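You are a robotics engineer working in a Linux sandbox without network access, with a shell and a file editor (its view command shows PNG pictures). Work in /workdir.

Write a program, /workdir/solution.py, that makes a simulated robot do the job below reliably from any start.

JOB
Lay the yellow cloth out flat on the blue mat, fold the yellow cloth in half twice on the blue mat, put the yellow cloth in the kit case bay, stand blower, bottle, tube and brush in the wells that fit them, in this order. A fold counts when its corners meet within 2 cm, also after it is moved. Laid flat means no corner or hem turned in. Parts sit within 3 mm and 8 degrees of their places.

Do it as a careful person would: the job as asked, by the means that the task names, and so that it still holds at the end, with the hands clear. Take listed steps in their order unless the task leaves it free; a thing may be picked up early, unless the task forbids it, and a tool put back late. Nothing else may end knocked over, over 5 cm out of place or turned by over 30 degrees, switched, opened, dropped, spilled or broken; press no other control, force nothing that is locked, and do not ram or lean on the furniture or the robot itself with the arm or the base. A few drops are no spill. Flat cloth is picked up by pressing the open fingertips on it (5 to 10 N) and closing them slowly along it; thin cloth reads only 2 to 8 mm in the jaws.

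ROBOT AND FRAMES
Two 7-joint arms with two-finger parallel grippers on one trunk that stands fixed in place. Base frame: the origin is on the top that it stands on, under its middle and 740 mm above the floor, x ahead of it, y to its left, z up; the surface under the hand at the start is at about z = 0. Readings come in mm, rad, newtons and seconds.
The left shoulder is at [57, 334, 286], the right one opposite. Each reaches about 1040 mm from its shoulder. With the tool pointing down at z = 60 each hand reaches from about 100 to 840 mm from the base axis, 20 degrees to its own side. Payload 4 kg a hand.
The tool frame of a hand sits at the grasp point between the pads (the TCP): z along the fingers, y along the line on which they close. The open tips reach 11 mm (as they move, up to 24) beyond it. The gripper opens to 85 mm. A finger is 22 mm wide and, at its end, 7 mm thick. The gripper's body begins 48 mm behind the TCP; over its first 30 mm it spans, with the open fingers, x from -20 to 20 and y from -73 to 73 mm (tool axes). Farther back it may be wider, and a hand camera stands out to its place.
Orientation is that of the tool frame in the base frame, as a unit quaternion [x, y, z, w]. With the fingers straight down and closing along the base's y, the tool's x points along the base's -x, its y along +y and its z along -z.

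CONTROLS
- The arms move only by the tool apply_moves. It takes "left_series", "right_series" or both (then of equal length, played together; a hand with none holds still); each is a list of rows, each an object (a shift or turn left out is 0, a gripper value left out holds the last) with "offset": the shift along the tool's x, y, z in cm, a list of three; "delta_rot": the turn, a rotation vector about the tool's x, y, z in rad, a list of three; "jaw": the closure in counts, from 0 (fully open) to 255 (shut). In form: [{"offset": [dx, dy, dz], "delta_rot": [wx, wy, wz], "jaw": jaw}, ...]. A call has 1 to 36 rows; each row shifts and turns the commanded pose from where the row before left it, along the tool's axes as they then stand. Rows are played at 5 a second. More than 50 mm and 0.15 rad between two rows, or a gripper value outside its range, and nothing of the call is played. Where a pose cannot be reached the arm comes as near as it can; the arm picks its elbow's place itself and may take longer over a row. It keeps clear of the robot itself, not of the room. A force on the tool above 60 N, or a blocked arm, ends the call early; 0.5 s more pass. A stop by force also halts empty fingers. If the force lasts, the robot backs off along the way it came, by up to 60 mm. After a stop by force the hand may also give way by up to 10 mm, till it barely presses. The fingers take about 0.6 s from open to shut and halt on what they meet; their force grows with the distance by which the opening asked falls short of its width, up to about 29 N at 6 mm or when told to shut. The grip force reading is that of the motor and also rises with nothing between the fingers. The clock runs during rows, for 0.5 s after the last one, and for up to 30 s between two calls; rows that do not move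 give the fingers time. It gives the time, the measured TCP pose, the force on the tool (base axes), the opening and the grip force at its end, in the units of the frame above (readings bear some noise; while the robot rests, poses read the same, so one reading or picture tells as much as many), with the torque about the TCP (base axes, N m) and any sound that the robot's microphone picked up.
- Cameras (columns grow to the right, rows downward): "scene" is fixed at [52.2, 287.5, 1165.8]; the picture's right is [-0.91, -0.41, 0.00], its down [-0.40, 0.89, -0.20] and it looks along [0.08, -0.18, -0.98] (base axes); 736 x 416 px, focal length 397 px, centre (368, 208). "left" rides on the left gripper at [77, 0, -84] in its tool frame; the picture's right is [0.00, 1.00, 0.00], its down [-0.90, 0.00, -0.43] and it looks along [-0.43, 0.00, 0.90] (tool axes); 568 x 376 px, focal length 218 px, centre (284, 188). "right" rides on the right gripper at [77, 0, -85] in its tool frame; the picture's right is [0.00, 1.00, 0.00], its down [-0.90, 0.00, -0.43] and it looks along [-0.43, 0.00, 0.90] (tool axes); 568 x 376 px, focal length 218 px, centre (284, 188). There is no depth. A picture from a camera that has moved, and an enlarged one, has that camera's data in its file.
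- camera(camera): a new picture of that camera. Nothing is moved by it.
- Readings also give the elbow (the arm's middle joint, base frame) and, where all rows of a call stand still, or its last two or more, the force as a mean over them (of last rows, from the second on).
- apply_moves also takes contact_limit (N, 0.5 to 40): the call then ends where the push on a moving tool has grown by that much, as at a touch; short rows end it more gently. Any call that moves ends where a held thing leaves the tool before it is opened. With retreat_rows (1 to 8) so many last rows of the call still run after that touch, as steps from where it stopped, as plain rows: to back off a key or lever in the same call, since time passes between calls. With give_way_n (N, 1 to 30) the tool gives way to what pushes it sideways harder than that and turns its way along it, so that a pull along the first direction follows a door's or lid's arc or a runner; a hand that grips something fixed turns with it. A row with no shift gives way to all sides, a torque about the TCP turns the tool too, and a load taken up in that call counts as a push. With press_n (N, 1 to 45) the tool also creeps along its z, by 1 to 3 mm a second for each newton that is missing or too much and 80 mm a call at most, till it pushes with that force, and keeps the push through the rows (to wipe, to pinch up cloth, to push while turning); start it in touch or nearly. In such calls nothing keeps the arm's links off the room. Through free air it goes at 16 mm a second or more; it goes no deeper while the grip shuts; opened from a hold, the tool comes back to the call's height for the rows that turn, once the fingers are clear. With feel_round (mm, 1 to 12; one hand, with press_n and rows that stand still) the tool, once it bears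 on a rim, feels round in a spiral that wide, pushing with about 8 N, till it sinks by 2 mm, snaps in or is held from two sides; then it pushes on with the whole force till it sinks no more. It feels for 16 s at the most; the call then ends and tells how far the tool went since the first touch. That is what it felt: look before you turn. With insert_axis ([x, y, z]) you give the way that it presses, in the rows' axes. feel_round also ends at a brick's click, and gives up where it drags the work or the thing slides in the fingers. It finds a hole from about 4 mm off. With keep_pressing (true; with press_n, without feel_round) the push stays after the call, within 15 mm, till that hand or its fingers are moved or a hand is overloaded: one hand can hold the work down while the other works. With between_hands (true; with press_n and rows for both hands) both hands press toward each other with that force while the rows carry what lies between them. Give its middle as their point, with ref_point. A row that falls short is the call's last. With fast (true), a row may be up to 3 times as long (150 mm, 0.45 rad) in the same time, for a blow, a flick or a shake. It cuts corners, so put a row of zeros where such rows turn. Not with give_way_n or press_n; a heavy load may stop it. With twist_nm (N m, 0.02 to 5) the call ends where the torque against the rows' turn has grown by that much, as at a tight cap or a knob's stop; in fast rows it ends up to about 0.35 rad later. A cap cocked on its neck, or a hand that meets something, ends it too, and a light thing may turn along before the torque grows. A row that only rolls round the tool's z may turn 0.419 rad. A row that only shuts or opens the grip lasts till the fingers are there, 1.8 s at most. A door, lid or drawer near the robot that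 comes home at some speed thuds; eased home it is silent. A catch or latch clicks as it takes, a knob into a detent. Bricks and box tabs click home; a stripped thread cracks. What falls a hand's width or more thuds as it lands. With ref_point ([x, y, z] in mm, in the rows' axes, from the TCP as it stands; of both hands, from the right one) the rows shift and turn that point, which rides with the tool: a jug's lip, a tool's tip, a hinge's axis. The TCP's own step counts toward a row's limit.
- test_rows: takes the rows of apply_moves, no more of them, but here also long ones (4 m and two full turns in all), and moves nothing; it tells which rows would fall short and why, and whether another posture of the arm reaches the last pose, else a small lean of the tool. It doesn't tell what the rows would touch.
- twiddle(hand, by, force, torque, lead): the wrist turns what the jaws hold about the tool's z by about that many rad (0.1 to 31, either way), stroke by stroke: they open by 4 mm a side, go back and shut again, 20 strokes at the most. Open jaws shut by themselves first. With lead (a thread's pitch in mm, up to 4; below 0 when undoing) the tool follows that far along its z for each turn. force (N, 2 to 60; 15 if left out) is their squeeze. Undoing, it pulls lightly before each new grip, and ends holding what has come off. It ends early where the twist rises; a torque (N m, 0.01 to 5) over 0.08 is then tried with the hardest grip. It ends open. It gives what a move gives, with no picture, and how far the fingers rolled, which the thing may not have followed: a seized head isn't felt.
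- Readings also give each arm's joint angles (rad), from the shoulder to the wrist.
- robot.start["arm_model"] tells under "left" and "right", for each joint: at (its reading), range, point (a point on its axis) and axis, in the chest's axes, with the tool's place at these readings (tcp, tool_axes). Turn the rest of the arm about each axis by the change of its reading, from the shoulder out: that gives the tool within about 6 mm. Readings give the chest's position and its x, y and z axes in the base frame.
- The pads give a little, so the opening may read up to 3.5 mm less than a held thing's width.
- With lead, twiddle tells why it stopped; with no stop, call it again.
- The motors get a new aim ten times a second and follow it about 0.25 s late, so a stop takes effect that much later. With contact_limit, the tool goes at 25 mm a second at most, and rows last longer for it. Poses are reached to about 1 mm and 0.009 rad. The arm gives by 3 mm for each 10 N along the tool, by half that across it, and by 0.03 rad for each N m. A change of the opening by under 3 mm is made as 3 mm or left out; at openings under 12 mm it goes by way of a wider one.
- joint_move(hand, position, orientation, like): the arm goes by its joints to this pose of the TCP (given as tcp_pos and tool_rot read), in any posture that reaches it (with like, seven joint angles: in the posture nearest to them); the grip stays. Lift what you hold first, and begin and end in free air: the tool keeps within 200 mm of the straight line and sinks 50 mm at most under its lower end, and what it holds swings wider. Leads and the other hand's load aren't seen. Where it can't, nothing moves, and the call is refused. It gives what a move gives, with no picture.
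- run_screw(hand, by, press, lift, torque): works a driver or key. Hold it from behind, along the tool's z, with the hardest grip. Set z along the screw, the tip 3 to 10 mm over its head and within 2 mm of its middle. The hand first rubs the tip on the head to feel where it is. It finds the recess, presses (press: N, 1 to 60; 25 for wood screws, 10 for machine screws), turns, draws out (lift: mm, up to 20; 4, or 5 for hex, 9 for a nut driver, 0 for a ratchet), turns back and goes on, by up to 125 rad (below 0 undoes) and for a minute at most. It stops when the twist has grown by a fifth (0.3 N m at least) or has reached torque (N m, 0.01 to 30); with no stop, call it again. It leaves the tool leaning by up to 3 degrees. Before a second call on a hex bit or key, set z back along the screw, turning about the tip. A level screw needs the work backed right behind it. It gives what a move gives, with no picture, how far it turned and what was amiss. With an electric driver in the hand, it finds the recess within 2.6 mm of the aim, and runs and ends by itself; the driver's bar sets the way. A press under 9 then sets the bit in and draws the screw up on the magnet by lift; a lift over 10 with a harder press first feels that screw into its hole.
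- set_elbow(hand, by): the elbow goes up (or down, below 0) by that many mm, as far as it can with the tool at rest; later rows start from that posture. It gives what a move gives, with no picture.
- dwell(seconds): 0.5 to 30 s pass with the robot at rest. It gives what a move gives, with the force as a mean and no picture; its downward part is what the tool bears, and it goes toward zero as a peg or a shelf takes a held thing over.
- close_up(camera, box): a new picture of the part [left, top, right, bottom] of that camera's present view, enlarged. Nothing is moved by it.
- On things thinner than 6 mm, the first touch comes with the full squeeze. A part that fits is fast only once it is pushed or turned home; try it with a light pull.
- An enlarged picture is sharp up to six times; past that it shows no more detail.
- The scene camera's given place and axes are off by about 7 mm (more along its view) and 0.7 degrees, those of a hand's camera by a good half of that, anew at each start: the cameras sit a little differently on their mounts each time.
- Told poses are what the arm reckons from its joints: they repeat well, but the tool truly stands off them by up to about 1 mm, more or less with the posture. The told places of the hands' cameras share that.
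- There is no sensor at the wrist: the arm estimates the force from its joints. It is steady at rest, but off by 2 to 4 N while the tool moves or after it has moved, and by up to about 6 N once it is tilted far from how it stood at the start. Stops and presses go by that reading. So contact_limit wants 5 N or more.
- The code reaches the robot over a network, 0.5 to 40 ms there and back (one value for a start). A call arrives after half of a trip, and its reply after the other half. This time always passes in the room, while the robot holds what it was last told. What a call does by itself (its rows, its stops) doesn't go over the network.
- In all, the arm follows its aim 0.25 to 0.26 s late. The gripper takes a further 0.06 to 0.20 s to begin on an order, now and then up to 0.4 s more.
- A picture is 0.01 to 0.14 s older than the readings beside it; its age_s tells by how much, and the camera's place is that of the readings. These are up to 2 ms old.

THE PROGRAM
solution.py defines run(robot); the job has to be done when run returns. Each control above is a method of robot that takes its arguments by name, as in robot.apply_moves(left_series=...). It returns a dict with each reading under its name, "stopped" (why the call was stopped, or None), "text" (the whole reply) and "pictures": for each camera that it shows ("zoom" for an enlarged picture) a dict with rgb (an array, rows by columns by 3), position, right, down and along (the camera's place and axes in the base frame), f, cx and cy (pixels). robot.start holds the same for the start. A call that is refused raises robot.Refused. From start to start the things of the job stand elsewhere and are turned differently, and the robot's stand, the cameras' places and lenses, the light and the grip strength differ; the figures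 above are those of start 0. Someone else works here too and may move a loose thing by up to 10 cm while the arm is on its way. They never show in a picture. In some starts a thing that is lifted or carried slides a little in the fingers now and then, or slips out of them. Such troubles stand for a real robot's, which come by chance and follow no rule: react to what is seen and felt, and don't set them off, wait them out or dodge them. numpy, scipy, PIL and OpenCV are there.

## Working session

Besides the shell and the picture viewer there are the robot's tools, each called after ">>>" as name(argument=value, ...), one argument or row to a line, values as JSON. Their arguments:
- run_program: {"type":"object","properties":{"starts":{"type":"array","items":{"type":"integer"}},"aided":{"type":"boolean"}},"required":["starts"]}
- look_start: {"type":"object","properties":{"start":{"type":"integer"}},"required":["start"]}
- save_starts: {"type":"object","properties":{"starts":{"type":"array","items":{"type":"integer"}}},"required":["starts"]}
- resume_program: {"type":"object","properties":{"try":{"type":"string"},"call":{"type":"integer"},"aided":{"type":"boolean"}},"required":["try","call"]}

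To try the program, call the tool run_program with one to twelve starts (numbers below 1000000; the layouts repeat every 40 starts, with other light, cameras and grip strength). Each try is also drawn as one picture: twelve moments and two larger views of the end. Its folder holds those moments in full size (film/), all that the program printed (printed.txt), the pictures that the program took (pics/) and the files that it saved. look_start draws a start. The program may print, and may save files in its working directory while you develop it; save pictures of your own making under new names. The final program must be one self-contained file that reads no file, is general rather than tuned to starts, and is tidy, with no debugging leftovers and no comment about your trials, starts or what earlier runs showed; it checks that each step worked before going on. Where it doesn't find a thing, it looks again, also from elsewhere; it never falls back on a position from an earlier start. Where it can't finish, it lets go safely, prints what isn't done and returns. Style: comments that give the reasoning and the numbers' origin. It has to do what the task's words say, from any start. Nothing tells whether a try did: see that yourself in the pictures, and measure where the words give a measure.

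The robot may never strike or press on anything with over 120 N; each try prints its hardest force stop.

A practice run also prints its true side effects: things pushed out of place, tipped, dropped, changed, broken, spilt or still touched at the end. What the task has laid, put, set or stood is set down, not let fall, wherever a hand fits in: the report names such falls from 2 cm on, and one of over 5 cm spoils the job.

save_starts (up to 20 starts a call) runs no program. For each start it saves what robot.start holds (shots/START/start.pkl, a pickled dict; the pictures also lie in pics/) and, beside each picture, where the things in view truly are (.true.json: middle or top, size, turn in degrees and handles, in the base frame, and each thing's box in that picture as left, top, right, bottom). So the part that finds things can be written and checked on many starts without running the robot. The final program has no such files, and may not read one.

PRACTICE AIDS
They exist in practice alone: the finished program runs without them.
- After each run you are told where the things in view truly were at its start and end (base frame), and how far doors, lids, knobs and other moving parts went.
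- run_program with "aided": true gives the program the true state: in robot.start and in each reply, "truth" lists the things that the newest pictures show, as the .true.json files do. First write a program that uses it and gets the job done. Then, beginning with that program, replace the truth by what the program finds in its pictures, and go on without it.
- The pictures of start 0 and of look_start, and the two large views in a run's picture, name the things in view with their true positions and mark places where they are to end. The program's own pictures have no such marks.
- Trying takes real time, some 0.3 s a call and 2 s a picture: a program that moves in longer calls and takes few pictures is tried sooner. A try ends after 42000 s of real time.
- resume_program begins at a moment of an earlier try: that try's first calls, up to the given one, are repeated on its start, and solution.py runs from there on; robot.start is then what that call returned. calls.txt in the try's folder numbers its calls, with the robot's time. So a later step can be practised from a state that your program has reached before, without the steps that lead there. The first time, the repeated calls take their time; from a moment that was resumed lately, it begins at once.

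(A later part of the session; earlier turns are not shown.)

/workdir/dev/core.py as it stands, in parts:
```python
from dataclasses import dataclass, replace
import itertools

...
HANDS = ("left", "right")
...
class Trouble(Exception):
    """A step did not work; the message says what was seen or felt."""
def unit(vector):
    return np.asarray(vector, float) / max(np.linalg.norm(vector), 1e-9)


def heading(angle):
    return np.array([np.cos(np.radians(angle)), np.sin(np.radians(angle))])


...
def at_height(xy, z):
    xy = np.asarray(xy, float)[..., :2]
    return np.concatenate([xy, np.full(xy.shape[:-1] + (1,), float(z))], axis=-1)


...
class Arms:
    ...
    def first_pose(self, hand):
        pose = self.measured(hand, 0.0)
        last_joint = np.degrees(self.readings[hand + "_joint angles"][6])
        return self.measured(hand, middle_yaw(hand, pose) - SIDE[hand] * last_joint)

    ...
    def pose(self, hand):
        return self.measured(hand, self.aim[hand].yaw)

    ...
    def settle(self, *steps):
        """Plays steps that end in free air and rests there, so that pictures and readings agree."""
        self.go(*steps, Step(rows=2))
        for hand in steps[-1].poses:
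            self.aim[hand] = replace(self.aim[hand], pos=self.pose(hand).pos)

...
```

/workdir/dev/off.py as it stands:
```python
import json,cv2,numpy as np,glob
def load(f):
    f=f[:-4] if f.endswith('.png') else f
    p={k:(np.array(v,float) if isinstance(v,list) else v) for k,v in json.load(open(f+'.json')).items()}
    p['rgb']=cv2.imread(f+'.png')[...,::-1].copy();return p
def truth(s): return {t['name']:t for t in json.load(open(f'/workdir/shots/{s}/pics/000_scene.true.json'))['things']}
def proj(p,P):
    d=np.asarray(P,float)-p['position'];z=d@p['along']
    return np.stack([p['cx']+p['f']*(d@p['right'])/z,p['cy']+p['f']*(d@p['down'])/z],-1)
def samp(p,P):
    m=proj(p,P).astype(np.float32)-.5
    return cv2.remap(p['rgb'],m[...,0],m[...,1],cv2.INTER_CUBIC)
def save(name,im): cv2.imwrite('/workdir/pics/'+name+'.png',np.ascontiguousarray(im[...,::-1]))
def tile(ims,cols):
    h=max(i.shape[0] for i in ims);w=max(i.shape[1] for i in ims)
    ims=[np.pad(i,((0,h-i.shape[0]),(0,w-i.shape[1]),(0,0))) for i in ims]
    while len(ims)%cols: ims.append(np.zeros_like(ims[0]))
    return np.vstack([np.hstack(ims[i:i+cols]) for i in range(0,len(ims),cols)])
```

```bash
cd /workdir/dev && cat > vision.py <<'E'
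# ---------------------------------------------------------------- cameras


class View:
    """A picture with its camera. mount corrects the told place (mm) and axes (rad), in the camera's axes."""

    def __init__(self, camera, picture, mount):
        self.camera, self.picture = camera, picture
        told = np.column_stack([picture["right"], picture["down"], picture["along"]])
        self.axes = told @ Rotation.from_rotvec(mount[3:]).as_matrix()
        self.position = picture["position"] + told @ mount[:3]
        self.f, self.centre = picture["f"], np.array([picture["cx"], picture["cy"]])
        self.size = np.array(picture["rgb"].shape[1::-1])

    def project(self, points):
        local = (np.asarray(points, float) - self.position) @ self.axes
        return self.centre + self.f * local[..., :2] / np.maximum(local[..., 2:], 1.0)

    def on_plane(self, pixels, z):
        flat = (np.asarray(pixels, float) - self.centre) / self.f
        rays = at_height(flat, 1.0) @ self.axes.T
        return (self.position + rays * (z - self.position[2]) / rays[..., 2:])[..., :2]

    def shows(self, points):
        pixels = self.project(points)
        return np.all((pixels > 1) & (pixels < self.size - 1), axis=-1)

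    def sample(self, layer, points):
        """A layer's values at a 2-D array of points in the room; 0 outside the picture."""
        pixels = (self.project(points) - 0.5).astype(np.float32)
        return cv2.remap(layer.astype(np.float32), pixels[..., 0], pixels[..., 1], cv2.INTER_LINEAR)

    @cached_property
    def rgb(self):
        return cv2.GaussianBlur(self.picture["rgb"].astype(np.float32), (0, 0), 0.6)

    @cached_property
    def whiteness(self):
        """The weakest channel: high on white and pale grey alone, low on all colours and on black."""
        return self.rgb.min(axis=2)

    @cached_property
    def colours(self):
        """Masks by hue, which holds under any light. The mat's own brightness parts pale from dark."""
        hue, saturation, value = cv2.split(cv2.cvtColor(self.rgb / 255, cv2.COLOR_RGB2HSV))
        lit = value > 0.07
        blue = (hue > 190) & (hue < 250) & (saturation > 0.27) & lit
        level = np.median(value[blue]) if blue.sum() > 200 else 0.55
        blue &= value > 0.3 * level
        return {"blue": blue,
                "cap": blue & (hue > np.median(hue[blue]) + 6) if blue.any() else blue,
                "yellow": (hue > 35) & (hue < 80) & (saturation > 0.33) & lit,
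                "red": ((hue > 335) | (hue < 11)) & (saturation > 0.45) & lit,
                "orange": (hue > 5) & (hue < 34) & (saturation > 0.5) & lit,
                "green": (hue > 110) & (hue < 185) & (saturation > 0.4) & lit,
                "pale": (saturation < 0.27) & (value > 0.45 * level),
                "dark": ~blue & (value < 0.7 * level) & ((saturation < 0.45) | (value < 0.15))}


class Eyes:
    """Takes pictures, and keeps each camera's correction."""

    def __init__(self, robot, arms):
        self.robot, self.arms = robot, arms
        self.mounts = {camera: np.zeros(6) for camera in HANDS + ("scene",)}
        self.first = robot.start["pictures"]
        self.first_pose = {hand: arms.pose(hand) for hand in HANDS}

    def view(self, camera, picture):
        return View(camera, picture, self.mounts[camera])

    def expected(self, camera):
        """The camera's present geometry, without a new picture: a hand's camera rides with the tool."""
        picture = dict(self.first[camera])
        if camera in HANDS:
            then, now = self.first_pose[camera], self.arms.pose(camera)
            turn = now.axes @ then.axes.T
            picture.update({axis: turn @ picture[axis] for axis in ("right", "down", "along")},
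                           position=now.pos + turn @ (picture["position"] - then.pos))
        return self.view(camera, picture)

    def look(self, camera, points=None):
        """A new picture; with points, enlarged to what it takes to show them."""
        if points is not None:
            whole = self.expected(camera)
            pixels = whole.project(np.reshape(points, (-1, 3)))
            low, high = (np.clip(bound, 0, whole.size) for bound in (pixels.min(axis=0), pixels.max(axis=0)))
            share = max(np.max((high - low) / whole.size), 1 / 6)  # no more detail past six times
            if share < 0.9:
                half = share * whole.size / 2
                middle = np.clip((low + high) / 2, half, whole.size - half)
                box = [int(round(edge)) for edge in (*(middle - half), *(middle + half))]
                return self.view(camera, self.robot.close_up(camera=camera, box=box)["pictures"]["zoom"])
        return self.view(camera, self.robot.camera(camera=camera)["pictures"][camera])


def grid(low, high, pitch):
    """Points over a rectangle of the table, as rows along x by columns along y."""
    return np.stack(np.meshgrid(*(np.arange(a, b, pitch) for a, b in zip(low, high)), indexing="ij"), axis=-1)


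def box_round(centre, half, low, high):
    """The eight corners of an upright box."""
    return np.array([at_height(centre[:2] + np.array(signs) * half, z)
                     for signs in itertools.product((-1, 1), repeat=2) for z in (low, high)])


# ---------------------------------------------------------------- the kit case and the mat

# Measured in rectified close-ups, from the case's middle, with x pointing from the wells to the bay.
CASE_HALF = np.array([148.0, 115.0])
CASE_TOP, CASE_FLOOR = 28.0, 4.0
STRIP_MIDDLE, STRIP_HALF = np.array([-112.0, 0.0]), np.array([32.0, 111.0])
BAY_MIDDLE, BAY_HALF = np.array([32.0, 0.0]), np.array([110.0, 109.0])
RIM_Z = 26.7  # the foot of a well's chamfer, which is the edge that shows
WELLS = {"blower": (-80.0, 20.2), "bottle": (-14.5, 15.7), "tube": (39.0, 11.7), "brush": (85.0, 8.7)}  # y, radius


@dataclass(frozen=True, eq=False)
class Case:
    centre: np.ndarray
    turn: float

    @property
    def axes(self):
        return np.array([heading(self.turn), heading(self.turn + 90)])

    def place(self, local):
        return self.centre + np.asarray(local) @ self.axes

    def local(self, xy):
        return (np.asarray(xy)[..., :2] - self.centre) @ self.axes.T

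    def well(self, name):
        return self.place([STRIP_MIDDLE[0], WELLS[name][0]])

    def outline(self):
        return self.place(CASE_HALF * [[1, 1], [-1, 1], [-1, -1], [1, -1]])

    def strip_box(self, margin=25.0):
        return at_height(self.place(STRIP_MIDDLE + (STRIP_HALF + margin) * [[1, 1], [-1, 1], [-1, -1], [1, -1]]),
                         CASE_TOP)


def match_case(view, turns=range(-60, 61, 4)):
    """The case, to a few mm, by matching its pale strip with the four dark wells; and the match (0 to 1)."""
    pitch, reach = 3.0, 135.0
    points = grid((-60, -400), (660, 720), pitch)
    plan = view.sample(view.whiteness, at_height(points, CASE_TOP))
    best = (None, 0.0)
    for turn in turns:
        local = Case(np.zeros(2), turn).local(grid((-reach, -reach), (reach + 1, reach + 1), pitch))
        pale = np.all(np.abs(local) < STRIP_HALF, axis=-1)
        for y, radius in WELLS.values():
            pale &= np.linalg.norm(local - [0, y], axis=-1) > radius
        used = np.all(np.abs(local) < STRIP_HALF + [25, 5], axis=-1).astype(np.float32)
        pattern = used * (pale - pale.sum() / used.sum()).astype(np.float32)
        total, squares, product = (cv2.matchTemplate(image, kernel, cv2.TM_CCORR)
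                                   for image, kernel in ((plan, used), (plan ** 2, used), (plan, pattern)))
        spread = np.maximum(squares - total ** 2 / used.sum(), 100.0 * used.sum())  # a floor of 10 grey levels
        scores = product / np.sqrt(spread * np.sum(pattern ** 2))
        peak = np.unravel_index(np.argmax(scores), scores.shape)
        if scores[peak] > best[1]:
            best = (Case(points[peak] + reach - STRIP_MIDDLE[0] * heading(turn), turn), float(scores[peak]))
    return best


def measure_well(view, guess, radius):
    """The middle of an empty well near guess, from its rim; None if most of the rim doesn't show."""
    rays = heading(np.arange(0, 360, 7.5)).T
    centre = np.array(guess, float)
    for play in (8.0, 3.5):
        radii = np.arange(radius + play, radius - play, -0.1)
        points = at_height(centre + rays[:, None] * radii[:, None], RIM_Z)
        profiles = ndimage.gaussian_filter1d(view.sample(view.whiteness, points), 3, axis=1)
        level = np.percentile(profiles[:, 0], 75)
        rim = []
        for ray, profile, seen in zip(rays, profiles, view.shows(points).all(axis=1)):
            # Coming from the pale top, the rim is the steepest place of the first clear fall.
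            fallen = np.flatnonzero(profile < 0.75 * profile[0])
            if seen and profile[0] > 0.7 * level and len(fallen):
                near = slice(max(fallen[0] - 10, 0), fallen[0] + 10)
                rim.append(centre + ray * radii[near][np.argmin(np.gradient(profile)[near])])
        if len(rim) < len(rays) / 2:
            return None
        fit = least_squares(lambda c: np.linalg.norm(rim - c[:2], axis=1) - c[2], [*centre, radius],
                            loss="cauchy", f_scale=0.3)
        centre = fit.x[:2]
    round_enough = np.sum(np.abs(fit.fun) < 0.7) > 0.6 * len(rays) and abs(fit.x[2] - radius) < 1.2 + 0.04 * radius
    return centre if round_enough else None


def measure_wells(view, case, names=WELLS):
    found = {name: measure_well(view, case.well(name), WELLS[name][1]) for name in names}
    return {name: centre for name, centre in found.items() if centre is not None}


def fit_case(case, wells):
    """The case moved onto the measured wells; one well alone leaves its turn as it was."""
    def misfit(x):
        trial = Case(x[:2], x[2])
        return np.concatenate([trial.well(name) - centre for name, centre in wells.items()]
                              + [[0.05 * (x[2] - case.turn)]])
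    x = least_squares(misfit, [*case.centre, case.turn]).x
    return Case(x[:2], x[2])


def mat_border(view, axis):
    """Points where the blue ends at the mat's white border: its far edge (axis 0) or right edge (axis 1)."""
    out, across = (np.arange(300.0, 800.0, 0.5), np.arange(-300.0, 200.0, 20.0)) if axis == 0 else \
                  (np.arange(-150.0, -650.0, -0.5), np.arange(150.0, 470.0, 15.0))
    points = np.stack(np.meshgrid(out, across), axis=-1)[..., ::1 - 2 * axis]
    blue, white = (view.sample(layer, at_height(points, 0)) for layer in (view.colours["blue"], view.whiteness))
    seen, border = view.shows(at_height(points, 0)), []
    for line in range(len(across)):
        # The mat's edge has 15 mm of blue before it and something brighter right behind it.
        solid = np.flatnonzero(ndimage.minimum_filter1d(blue[line], 30, origin=14) > 0.5)
        if len(solid) and solid[-1] + 14 < len(out) and seen[line, solid[-1] + 14]:
            near = slice(solid[-1] - 8, solid[-1] + 14)
            low, high = white[line, near].min(), white[line, near].max()
            if high > 1.4 * low:
                border.append(points[line, near][np.argmax(white[line, near] > (low + high) / 2)])
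    if len(border) < 6:
        return np.zeros((0, 2))
    border = np.array(border)
    return border[np.abs(border[:, axis] - np.median(border[:, axis])) < 10]


def calibrate(eyes, views, case):
    """Corrects the cameras so that all views agree on the wells and on the mat's two free edges.
    Returns the case and the mat's far x and right y."""
    cameras = list(eyes.mounts)
    # The stated errors of place (mm) and axes (rad) hold back what the views don't settle.
    doubt = np.array([[7.0, 7.0, 14.0] + [0.012] * 3 if camera == "scene" else [4.0] * 3 + [0.007] * 3
                      for camera in cameras])
    sightings, edges = [], [[], []]
    for view in views:
        rough, match = match_case(view, [case.turn + more for more in (-2, 0, 2)])
        wells = measure_wells(view, rough) if match > 0.5 else {}
        borders = [mat_border(view, axis) for axis in (0, 1)]
        for axis in (0, 1):
            edges[axis].extend(borders[axis][:, axis])
        sightings.append((view, list(wells), view.project(at_height(np.reshape(list(wells.values()), (-1, 2)), RIM_Z)),
                          [view.project(at_height(border, 0)) for border in borders]))
    for hand in HANDS:
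        if not any(view.camera == hand and len(names) >= 3 for view, names, _, _ in sightings):
            raise Trouble(f"the {hand} camera didn't find the wells")
    if min(len(edge) for edge in edges) < 6:
        raise Trouble("the edges of the blue mat weren't found")

    def misfit(x):
        mounts, trial = dict(zip(cameras, x[:18].reshape(3, 6) * doubt)), Case(x[18:20], x[20])
        normals, errors = Case(np.zeros(2), x[23]).axes, [x[:18]]
        for old, names, wells, borders in sightings:
            view = View(old.camera, old.picture, mounts[old.camera])
            # Weighted so that a well counts as 0.7 mm off (the arm's own error), a whole edge as 1 mm.
            truly = np.reshape([trial.well(name) for name in names], (-1, 2))
            errors.append((view.on_plane(wells, RIM_Z) - truly).ravel() / 0.7)
            errors += [(view.on_plane(borders[axis], 0) @ normals[axis] - x[21 + axis]) / 3.0 for axis in (0, 1)]
        return np.concatenate(errors)

    start = np.concatenate([np.zeros(18), case.centre, [case.turn], [np.median(edge) for edge in edges], [0.0]])
    x = least_squares(misfit, least_squares(misfit, start).x, loss="soft_l1", f_scale=1.5).x
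    eyes.mounts = dict(zip(cameras, x[:18].reshape(3, 6) * doubt))
    return Case(x[18:20], x[20]), x[21], x[22]


# ---------------------------------------------------------------- blower, bottle, tube and brush

# Each is a stack of cones, measured in side views: (lower z, radius, upper z, radius, colour).
SHAPES = {
    "blower": [(0, 19, 24, 19, "red"), (24, 19, 33, 23, "red"), (33, 23, 46, 25, "red"), (46, 25, 58, 22.5, "red"),
               (58, 22.5, 68, 17, "red"), (68, 17, 75, 7, "red"), (75, 6, 84, 4.5, "dark"), (84, 3, 116, 1.8, "dark")],
    "bottle": [(0, 15, 57, 15, "pale"), (57, 15, 60, 12.5, "pale"), (60, 9, 80, 9, "blue")],
    "tube": [(0, 11, 66, 11, "green"), (66, 12, 80, 12, "pale")],
    "brush": [(0, 8, 46, 8, "orange"), (46, 6.5, 54, 6.5, "pale"), (54, 5.5, 66, 6.5, "dark"), (66, 6.5, 74, 4, "dark")],
}
UP = np.array([0.0, 0.0, 1.0])
RING = heading(np.arange(0, 360, 15)).T


@dataclass(frozen=True, eq=False)
class Thing:
    name: str
    foot: np.ndarray
    axis: np.ndarray

    @property
    def height(self):
        return SHAPES[self.name][-1][2]

    @property
    def radius(self):
        return max(cone[1] for cone in SHAPES[self.name])

    @property
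    def upright(self):
        return self.axis[2] > np.cos(np.radians(20))

    def point(self, height):
        return self.foot + height * self.axis

    def box(self, margin):
        middle = self.point(self.height / 2)
        half = self.radius + margin + np.abs(self.axis[:2]) * self.height / 2
        return box_round(middle, half, self.foot[2] - 10, self.point(self.height)[2] + 10)


def standing(name, xy, z=0.0):
    return Thing(name, at_height(xy, z), UP)


def lying(name, middle, pointing):
    """A thing on its side. The blower's bulb lifts its axis: 6 mm over the 46 from its foot."""
    slope = 6 / 46 if name == "blower" else 0.0
    axis = unit(at_height(heading(pointing), slope))
    return Thing(name, at_height(middle - 40 * axis[:2], SHAPES[name][0][1]), axis)


def agreement(view, thing):
    """How well the thing, drawn into the view, covers its colours and no more: up to 1."""
    across = unit(np.cross(thing.axis, [0.6, 0.48, 0.64]))
    ring = RING @ [across, np.cross(thing.axis, across)]
    eye = (view.position - thing.foot) @ thing.axis
    cones = sorted(SHAPES[thing.name], key=lambda cone: -abs((cone[0] + cone[2]) / 2 - eye))  # far ones first
    outlines = view.project([np.vstack([thing.point(z0) + r0 * ring, thing.point(z1) + r1 * ring])
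                             for z0, r0, z1, r1, _ in cones]) - 0.5
    rim = int(np.clip(3.0 * view.f / np.linalg.norm(thing.point(40) - view.position), 2, 12))  # 3 mm
    low = np.maximum(outlines.min(axis=(0, 1)).astype(int) - rim, 0)
    high = np.minimum(outlines.max(axis=(0, 1)).astype(int) + rim + 2, view.size)
    if np.any(high - low < 2 * rim + 2):
        return 0.0
    drawn = np.zeros((high - low)[::-1], np.uint8)
    colours = list(dict.fromkeys(cone[4] for cone in SHAPES[thing.name]))
    for cone, outline in zip(cones, outlines):
        hull = cv2.convexHull(np.round((outline - low) * 16).astype(np.int32))
        cv2.fillConvexPoly(drawn, hull, 1 + colours.index(cone[4]), shift=4)
    window = np.s_[low[1]:high[1], low[0]:high[0]]
    hits = 0
    for label, colour in enumerate(colours, 1):
        mask = view.colours[colour][window]
        if colour == "green":  # the tube wears a white label
            mask = mask | view.colours["pale"][window] & (np.count_nonzero(mask) > 0.1 * np.sum(drawn == label))
        hits += np.count_nonzero(mask[drawn == label])
    around = (cv2.dilate(drawn, np.ones((2 * rim + 1,) * 2, np.uint8)) > 0) & (drawn == 0)
    spill = np.count_nonzero(view.colours[colours[0]][window][around])
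    area = cv2.contourArea(cv2.convexHull(outlines.reshape(-1, 2).astype(np.float32)))
    return (hits - spill / 2) / max(np.count_nonzero(drawn), 0.7 * area, 1.0)


def refine(views, make, start, steps, rounds=5):
    """Climbs from start, with steps that halve each round, to the thing make(x) that the views agree with best."""
    def score(x):
        thing = make(x)
        return sum(agreement(view, thing) for view in views) / len(views)
    x, best = np.array(start, float), score(np.array(start, float))
    for halving in range(rounds):
        moves = np.vstack([np.diag(steps), -np.diag(steps)]) / 2 ** halving
        for _ in range(8):
            scores = [score(x + move) for move in moves]
            if max(scores) <= best:
                break
            x, best = x + moves[np.argmax(scores)], max(scores)
    return make(x), best


def candidates(view, name, low, high):
    """Places inside the rectangle at which the view has a patch of the thing's telling colours."""
    marks = {"blower": [("red", 42)], "bottle": [("pale", 35), ("cap", 72)],
             "tube": [("green", 30), ("pale", 76)], "brush": [("orange", 28)]}[name]
    places = []
    for colour, z in marks:
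        inside = np.zeros(view.size[::-1], np.uint8)
        rectangle = grid(low, np.add(high, 1), 20.0).reshape(-1, 2)
        seen = rectangle[view.shows(at_height(rectangle, z))]
        if len(seen) < 3:
            continue
        cv2.fillConvexPoly(inside, cv2.convexHull(view.project(at_height(seen, z)).astype(np.int32)), 1)
        _, _, stats, middles = cv2.connectedComponentsWithStats(view.colours[colour] * inside)
        spots = view.on_plane(middles[1:] + 0.5, z)
        depth = (at_height(spots, z) - view.position) @ view.axes[:, 2]
        areas = stats[1:, cv2.CC_STAT_AREA] * (depth / view.f) ** 2  # mm2
        places += [spots[i] for i in np.argsort(-areas) if 40 < areas[i] < 9000][:4]
    return places


def find_thing(views, name, low, high):
    """The thing, standing or fallen, inside the rectangle, and how well the two best views agree with it."""
    def rated(thing):
        scores = sorted(agreement(view, thing) for view in views if view.shows(thing.point(40)))
        return (float(np.mean(scores[-2:])) if scores else 0.0), thing

    def best_of(trials, make, steps):
        results = []
        for x in sorted(trials, key=lambda x: -rated(make(x))[0])[:3]:
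            showing = [view for view in views if view.shows(make(x).point(40))]
            if showing:
                results.append(rated(refine(showing, make, x, steps, rounds=4)[0]))
        return max(results, key=lambda result: result[0], default=(0.0, None))

    places = [place for view in views for place in candidates(view, name, low, high)]
    score, thing = best_of(places, lambda x: standing(name, x), [6.0, 6.0])
    if score < 0.7:
        trials = [(*place, pointing) for place in places for pointing in range(0, 360, 45)]
        fallen = best_of(trials, lambda x: lying(name, x[:2], x[2]), [10.0, 10.0, 20.0])
        if fallen[0] > score + 0.05:
            score, thing = fallen
    return thing, score


E
sed -i 's/^import itertools$/from functools import cached_property\nimport itertools/' core.py
cat > t1.py <<'E'
from off import *
import pickle,time
exec(open('core.py').read()+open('vision.py').read())
for s in range(28):
    d=pickle.load(open(f'../shots/{s}/start.pkl','rb'));T=truth(s)
    v=View('scene',d['pictures']['scene'],np.zeros(6));t0=time.time()
    c,m=match_case(v);t1=time.time()
    e=[mat_border(v,a) for a in(0,1)]
    out=[]
    for n,k in zip(SHAPES,('air blower','lens fluid bottle','swab tube','lens brush')):
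        th,sc=find_thing([v],n,(20,np.median(e[1][:,1]) if len(e[1]) else -450),(np.median(e[0][:,0]),200))
        out.append(f"{n[:3]} {sc:.2f}{'' if th is None or th.upright else ' LYING'} {None if th is None else np.round(th.foot[:2]-T[k]['centre'][:2]).astype(int)}")
    print(s,f'{m:.2f}',np.round(c.centre-T['kit case']['centre'][:2]).astype(int),c.turn,[(len(x),round(np.median(x[:,a])) if len(x) else 0) for a,x in enumerate(e)],*out,f'{t1-t0:.1f} {time.time()-t1:.1f}')
E
python3 t1.py
```

```text
0 0.66 [-5 -4] 0 [(23, 524), (22, -369)] blo 0.72 [-5 -4] bot 0.86 [-6 -5] tub 0.70 [-192  160] bru 0.33 [-9  5] 0.1 0.1
1 0.87 [ 1 -1] 0 [(25, 536), (22, -379)] blo 0.83 [ 5 -3] bot 0.88 [ 2 -9] tub 0.73 [ 4 -6] bru 0.45 [ 2 -8] 0.1 0.1
2 0.61 [-6 10] 0 [(23, 474), (20, -406)] blo 0.76 [-5 13] bot 0.78 [-8 15] tub 0.89 [-11 149] bru 0.40 [-7 14] 0.1 0.1
3 0.91 [-2 -4] 0 [(20, 534), (22, -378)] blo 0.88 [ 1 -5] bot 0.85 [ 1 -5] tub 0.94 [-214  301] bru 0.47 [ 2 -8] 0.1 0.1
4 0.93 [-8 -7] 0 [(25, 519), (22, -370)] blo 0.87 [-8  1] bot 0.94 [-7 -2] tub 0.90 [-263  218] bru 0.55 [-7 -3] 0.1 0.1
5 0.71 [-3 -2] 0 [(25, 486), (20, -428)] blo 0.86 [ 2 -2] bot 0.94 [ 8 -4] tub 0.81 [ 6 -7] bru 0.48 [ 3 -6] 0.1 0.1
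6 0.83 [-11  17] 0 [(25, 515), (19, -352)] blo 0.83 [-13  18] bot 0.92 [-13  18] tub 0.84 [-11  19] bru 0.36 [-11  17] 0.1 0.1
7 0.91 [3 4] 0 [(15, 488), (11, -422)] blo 0.89 [7 0] bot 0.84 [7 0] tub 0.76 [338 159] bru 0.49 [ 4 -2] 0.1 0.1
8 0.48 [15  1] 52 [(16, 544), (7, -462)] blo 0.82 [12 -9] bot 0.91 [ 14 -10] tub 0.79 [12 -8] bru 0.48 [105 139] 0.1 0.1
9 0.96 [-11  -7] 0 [(22, 516), (21, -372)] blo 0.83 [-11   0] bot 0.91 [-12  -2] tub 0.91 [-228  254] bru 0.48 [-10  -3] 0.1 0.1
10 0.79 [-26   2] 0 [(25, 508), (22, -357)] blo 0.72 [-11   7] bot 0.79 [-14  12] tub 0.58 [-16  11] bru 0.23 [-21  13] 0.1 0.1
11 0.94 [7 9] 0 [(21, 540), (4, -468)] blo 0.87 [4 5] bot 0.81 [3 5] tub 0.71 [266 185] bru 0.00 None 0.1 0.0
12 0.83 [-11   3] 0 [(24, 513), (22, -463)] blo 0.73 [-19   3] bot 0.92 [-16   1] tub 0.81 [-290  395] bru 0.33 [-14   7] 0.1 0.1
13 0.93 [ 1 11] 0 [(24, 536), (22, -363)] blo 0.85 [5 9] bot 0.92 [5 9] tub 0.92 [-269  169] bru 0.52 [4 8] 0.1 0.1
14 0.92 [ 1 14] 0 [(25, 531), (22, -354)] blo 0.86 [-1 15] bot 0.94 [ 0 13] tub 0.96 [-286  297] bru 0.51 [ 0 13] 0.1 0.1
15 0.94 [10  4] 0 [(16, 539), (11, -414)] blo 0.78 [5 7] bot 0.85 LYING [346  -4] tub 0.72 [140 -99] bru 0.00 None 0.1 0.1
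16 0.96 [ -8 -13] 0 [(20, 526), (22, -385)] blo 0.82 [ -5 -12] bot 0.87 [  0 -16] tub 0.77 [ -1 -12] bru 0.00 None 0.1 0.1
17 0.94 [-17   2] 0 [(16, 514), (20, -370)] blo 0.41 [-17   4] bot 0.93 [-16   1] tub 0.81 [-424  153] bru 0.50 [-17   0] 0.1 0.2
18 0.50 [ 9 20] 0 [(25, 484), (22, -339)] blo 0.77 [ 4 29] bot 0.94 [ 7 25] tub 0.83 [ 4 28] bru 0.39 [-2 28] 0.1 0.1
19 0.91 [1 5] 0 [(23, 538), (22, -370)] blo 0.83 [6 4] bot 0.93 [ 8 -2] tub 0.88 [-141  151] bru 0.47 [9 2] 0.1 0.1
20 0.85 [ -5 -19] 0 [(24, 528), (20, -391)] blo 0.81 [ -6 -17] bot 0.93 [ -3 -18] tub 0.80 [ -6 -19] bru 0.41 [ -4 -21] 0.1 0.1
21 0.94 [ 1 -3] 0 [(25, 534), (10, -450)] blo 0.84 [ 3 -4] bot 0.90 [ 5 -4] tub 0.88 [ 4 -3] bru 0.54 [ 5 -8] 0.1 0.1
22 0.96 [1 5] 0 [(25, 534), (22, -362)] blo 0.85 [5 9] bot 0.91 [4 7] tub 0.87 [4 8] bru 0.60 [5 7] 0.1 0.1
23 0.65 [4 2] 0 [(25, 532), (19, -362)] blo 0.72 [5 4] bot 0.88 [2 4] tub 0.73 [3 5] bru 0.30 [-2  8] 0.1 0.1
24 0.78 [ 1 -1] 0 [(25, 533), (22, -372)] blo 0.86 [1 1] bot 0.92 [ 4 -4] tub 0.87 [ 3 -1] bru 0.43 [ 6 -2] 0.1 0.1
25 0.62 [-8  5] 0 [(25, 526), (20, -369)] blo 0.82 [-4  2] bot 0.91 [-4  1] tub 0.86 [ 0 -6] bru 0.39 [-7  3] 0.1 0.1
26 0.89 [ 1 -4] 0 [(25, 532), (22, -375)] blo 0.86 [ 0 -2] bot 0.94 [ 1 -6] tub 0.90 [ 1 -4] bru 0.56 [-1 -5] 0.1 0.1
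27 0.93 [ 7 25] 0 [(15, 534), (22, -396)] blo 0.78 [ 1 24] bot 0.90 [ 1 22] tub 0.92 [-189  166] bru 0.49 [ 1 23] 0.1 0.1
```

```bash
cd /workdir; ls -la . dev; cat dev/core.py
```

```text
.:
total 56
drwxr-xr-x  7 agent agent  4096 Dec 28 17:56 .
drwxr-xr-x 22 root  root   4096 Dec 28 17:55 ..
drwxr-xr-x  2 agent agent  4096 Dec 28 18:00 dev
-rwxr-xr-x  1 agent agent   680 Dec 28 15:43 mont.py
drwxr-xr-x  2 agent agent  4096 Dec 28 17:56 pics
drwxr-xr-x 18 agent agent  4096 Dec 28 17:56 runs
drwxr-xr-x 30 agent agent  4096 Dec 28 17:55 shots
-rw-r--r--  1 agent agent 13630 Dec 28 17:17 solution.py
drwxr-xr-x  3 agent agent  4096 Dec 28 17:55 start0
-rw-r--r--  1 agent agent   425 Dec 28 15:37 summ.py

dev:
total 84
drwxr-xr-x 2 agent agent  4096 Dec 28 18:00 .
drwxr-xr-x 7 agent agent  4096 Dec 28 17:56 ..
-rw-r--r-- 1 agent agent  9570 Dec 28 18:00 core.py
-rw-r--r-- 1 agent agent   875 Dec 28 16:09 e1.py
-rw-r--r-- 1 agent agent  1534 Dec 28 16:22 e2.py
-rw-r--r-- 1 agent agent  1341 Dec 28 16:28 e3.py
-rw-r--r-- 1 agent agent  2266 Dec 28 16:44 e4.py
-rw-r--r-- 1 agent agent  2760 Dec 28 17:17 e5.py
-rw-r--r-- 1 agent agent  4693 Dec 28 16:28 lib0.py
-rw-r--r-- 1 agent agent  1045 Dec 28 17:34 off.py
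-rw-r--r-- 1 agent agent  1338 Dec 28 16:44 spy.py
-rw-r--r-- 1 agent agent   903 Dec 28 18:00 t1.py
-rw-r--r-- 1 agent agent 20493 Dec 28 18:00 vision.py
from dataclasses import dataclass, replace
from functools import cached_property
import itertools

import cv2
import numpy as np
from scipy import ndimage
from scipy.optimize import least_squares
from scipy.spatial.transform import Rotation

# Lengths are in mm and angles in degrees, in the base frame, unless a name says otherwise.

HANDS = ("left", "right")
SIDE = {"left": 1, "right": -1}
OTHER = {"left": "right", "right": "left"}
TOOL_DOWN = np.diag([-1.0, 1.0, -1.0])
JAW_MAX = 85.0
ROW_S, ROW_RAD, CALL_ROWS = 0.2, 0.14, 36  # apply_moves' row time and limits, the turn with a margin
FULL_SPEED = 240.0                         # mm/s: 48 of the 50 mm allowed in a row

# From arm_model: the wrist lies 310 behind the TCP; with links of 421 and 314 and the elbow's
# stop at 145 degrees it can be 243 to 735 from the shoulder. A margin is kept at both ends.
SHOULDER = {hand: np.array([60.0, 330.0 * SIDE[hand], 286.0]) for hand in HANDS}
WRIST_BACK = 310.0
WRIST_NEAR, WRIST_FAR = 256.0, 712.0
YAW_MARGIN = 25.0  # the last joint stops 5 short of a half turn; the elbow's swing takes up the rest


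class Trouble(Exception):
    """A step did not work; the message says what was seen or felt."""


def unit(vector):
    return np.asarray(vector, float) / max(np.linalg.norm(vector), 1e-9)


def heading(angle):
    return np.array([np.cos(np.radians(angle)), np.sin(np.radians(angle))])


def bearing(vector):
    return float(np.degrees(np.arctan2(vector[1], vector[0])))


def wrap(angle):
    return (angle + 180.0) % 360.0 - 180.0


def left_of(vector):
    return np.array([-vector[1], vector[0]])


def at_height(xy, z):
    xy = np.asarray(xy, float)[..., :2]
    return np.concatenate([xy, np.full(xy.shape[:-1] + (1,), float(z))], axis=-1)


def tip_reach(opening):
    """How far the tips stand beyond the TCP: an arc through the stated 11 (open) and 24 (shut)."""
    return 24.4 - 57.0 + np.sqrt(57.0 ** 2 - (opening / 2 - 5.0) ** 2)


# ---------------------------------------------------------------- moving the arms


@dataclass(frozen=True, eq=False)
class Pose:
    """A hand's pose. At yaw 0 it closes along y, with its camera toward the robot; yaw is not
    wrapped, so that a turn never crosses the wrist's stop. lean points where the wrist leans to."""
    pos: np.ndarray
    yaw: float
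    lean: np.ndarray = (0.0, 0.0)

    def __post_init__(self):
        object.__setattr__(self, "pos", np.array(self.pos, float))
        object.__setattr__(self, "lean", np.array(self.lean, float))

    @property
    def axes(self):
        lean = Rotation.from_rotvec([-self.lean[1], self.lean[0], 0.0], degrees=True)
        return (lean * Rotation.from_euler("z", self.yaw, degrees=True)).as_matrix() @ TOOL_DOWN

    @property
    def wrist(self):
        return self.pos - WRIST_BACK * self.axes[:, 2]

    def moved(self, shift):
        return replace(self, pos=self.pos + shift)

    def raised(self, by):
        return self.moved([0.0, 0.0, by])

    def toward(self, other, share):
        return Pose(self.pos + share * (other.pos - self.pos), self.yaw + share * (other.yaw - self.yaw),
                    self.lean + share * (other.lean - self.lean))


def tilted(pos, yaw, tilt):
    """A pose tilted about the closing line, with the camera on the upper side."""
    return Pose(pos, yaw, tilt * heading(yaw))


def middle_yaw(hand, pose):
    """The yaw at which the last joint is at zero: the camera then faces away from the shoulder."""
    return bearing(pose.wrist - SHOULDER[hand]) + 180.0 * SIDE[hand]


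def unwound(hand, pose):
    """The same pose, its yaw counted within the wrist's range."""
    middle = middle_yaw(hand, pose)
    return replace(pose, yaw=middle + wrap(pose.yaw - middle))


def in_reach(hand, pose):
    span = np.linalg.norm(pose.wrist - SHOULDER[hand])
    return WRIST_NEAR < span < WRIST_FAR and abs(pose.yaw - middle_yaw(hand, pose)) < 180.0 - YAW_MARGIN


@dataclass
class Step:
    """One straight stretch for one or both hands; the jaws go evenly to their new opening."""
    poses: dict = None
    jaws: dict = None
    speed: float = FULL_SPEED
    rows: int = 1


class Arms:
    """Turns absolute poses into apply_moves' relative rows and keeps the newest readings."""

    def __init__(self, robot):
        self.robot = robot
        self.readings = dict(robot.start)
        self.aim, self.jaw = {}, {}
        for hand in HANDS:
            self.aim[hand] = self.first_pose(hand)
            self.jaw[hand] = self.width(hand)

    def first_pose(self, hand):
        pose = self.measured(hand, 0.0)
        last_joint = np.degrees(self.readings[hand + "_joint angles"][6])
        return self.measured(hand, middle_yaw(hand, pose) - SIDE[hand] * last_joint)

    def measured(self, hand, near_yaw):
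        axes = Rotation.from_quat(self.readings[hand + "_tool_rot"]).as_matrix()
        back = -axes[:, 2]
        lean = unit(back[:2]) * np.degrees(np.arctan2(np.linalg.norm(back[:2]), back[2]))
        upright = Rotation.from_rotvec([lean[1], -lean[0], 0.0], degrees=True).as_matrix() @ axes
        yaw = near_yaw + wrap(bearing(-upright[:, 0]) - near_yaw)
        return Pose(self.readings[hand + "_tcp_pos"], yaw, lean)

    def pose(self, hand):
        return self.measured(hand, self.aim[hand].yaw)

    def width(self, hand):
        return self.readings[hand + "_width"]

    def force(self, hand):
        return np.array(self.readings[hand + "_ft_force"], float)

    def rows_for(self, steps, hands):
        """The rows of these steps, each with the aims and openings that it leads to."""
        aim, jaw, rows = dict(self.aim), dict(self.jaw), []
        for step in steps:
            first, first_jaw = dict(aim), dict(jaw)
            goal, count = {**aim, **(step.poses or {})}, step.rows
            for hand in hands:
                shift = np.linalg.norm(goal[hand].pos - aim[hand].pos)
                marks = [aim[hand].toward(goal[hand], share).axes for share in np.linspace(0, 1, 5)]
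                turn = 4 * max(Rotation.from_matrix(a.T @ b).magnitude() for a, b in zip(marks, marks[1:]))
                count = max(count, int(np.ceil(shift / (step.speed * ROW_S))), int(np.ceil(turn / ROW_RAD)))
            for share in np.arange(1, count + 1) / count:
                row = {}
                for hand in hands:
                    new, axes = first[hand].toward(goal[hand], share), aim[hand].axes
                    row[hand] = {"offset": (axes.T @ (new.pos - aim[hand].pos) / 10).tolist(),
                                 "delta_rot": Rotation.from_matrix(axes.T @ new.axes).as_rotvec().tolist()}
                    aim[hand] = new
                    if hand in (step.jaws or {}):
                        jaw[hand] = first_jaw[hand] + share * (step.jaws[hand] - first_jaw[hand])
                        row[hand]["jaw"] = int(np.clip(round(255 * (1 - jaw[hand] / JAW_MAX)), 0, 255))
                rows.append((row, dict(aim), dict(jaw)))
        return rows

    def move(self, *steps, **options):
        """Plays the steps. Returns why they ended early, or None."""
        hands = [hand for hand in HANDS if any(hand in {**(s.poses or {}), **(s.jaws or {})} for s in steps)]
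        rows = self.rows_for(steps, hands)
        for first in range(0, len(rows), CALL_ROWS):
            part = rows[first:first + CALL_ROWS]
            series = {hand + "_series": [row[hand] for row, _, _ in part] for hand in hands}
            reply = self.robot.apply_moves(**series, **options)
            self.readings.update(reply)
            _, self.aim, self.jaw = part[-1]
            short = [line for line in reply["text"].splitlines() if "out of reach" in line]
            cause = reply["stopped"] or (short[0] if short else None)
            for hand in hands:
                # Rows add to the robot's own aim, which is known only from the readings after a
                # stop. Pressed on the table the tool stands off its aim, so no reading is taken there.
                seen = self.pose(hand)
                astray = np.linalg.norm(seen.pos - self.aim[hand].pos) > 1.5 and seen.pos[2] > 60
                if cause or astray or "press_n" in options:
                    self.aim[hand] = seen
            if cause:
                return cause
        return None

    def go(self, *steps, **options):
        """Plays steps that have to run to their end."""
        cause = self.move(*steps, **options)
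        if cause:
            raise Trouble(f"a move ended early: {cause}")

    def settle(self, *steps):
        """Plays steps that end in free air and rests there, so that pictures and readings agree."""
        self.go(*steps, Step(rows=2))
        for hand in steps[-1].poses:
            self.aim[hand] = replace(self.aim[hand], pos=self.pose(hand).pos)

    def can_follow(self, hand, poses):
        """Asks the robot whether the hand can go through these poses from where it is."""
        rows, aim = [], self.aim[hand]
        for goal in poses:
            first, count = aim, int(abs(goal.yaw - aim.yaw) // 45) + 1
            for share in np.arange(1, count + 1) / count:
                new = first.toward(goal, share)
                rows.append({"offset": (aim.axes.T @ (new.pos - aim.pos) / 10).tolist(),
                             "delta_rot": Rotation.from_matrix(aim.axes.T @ new.axes).as_rotvec().tolist()})
                aim = new
        try:
            return "every row is in reach" in self.robot.test_rows(**{hand + "_series": rows})["text"]
        except self.robot.Refused:
            return False
```

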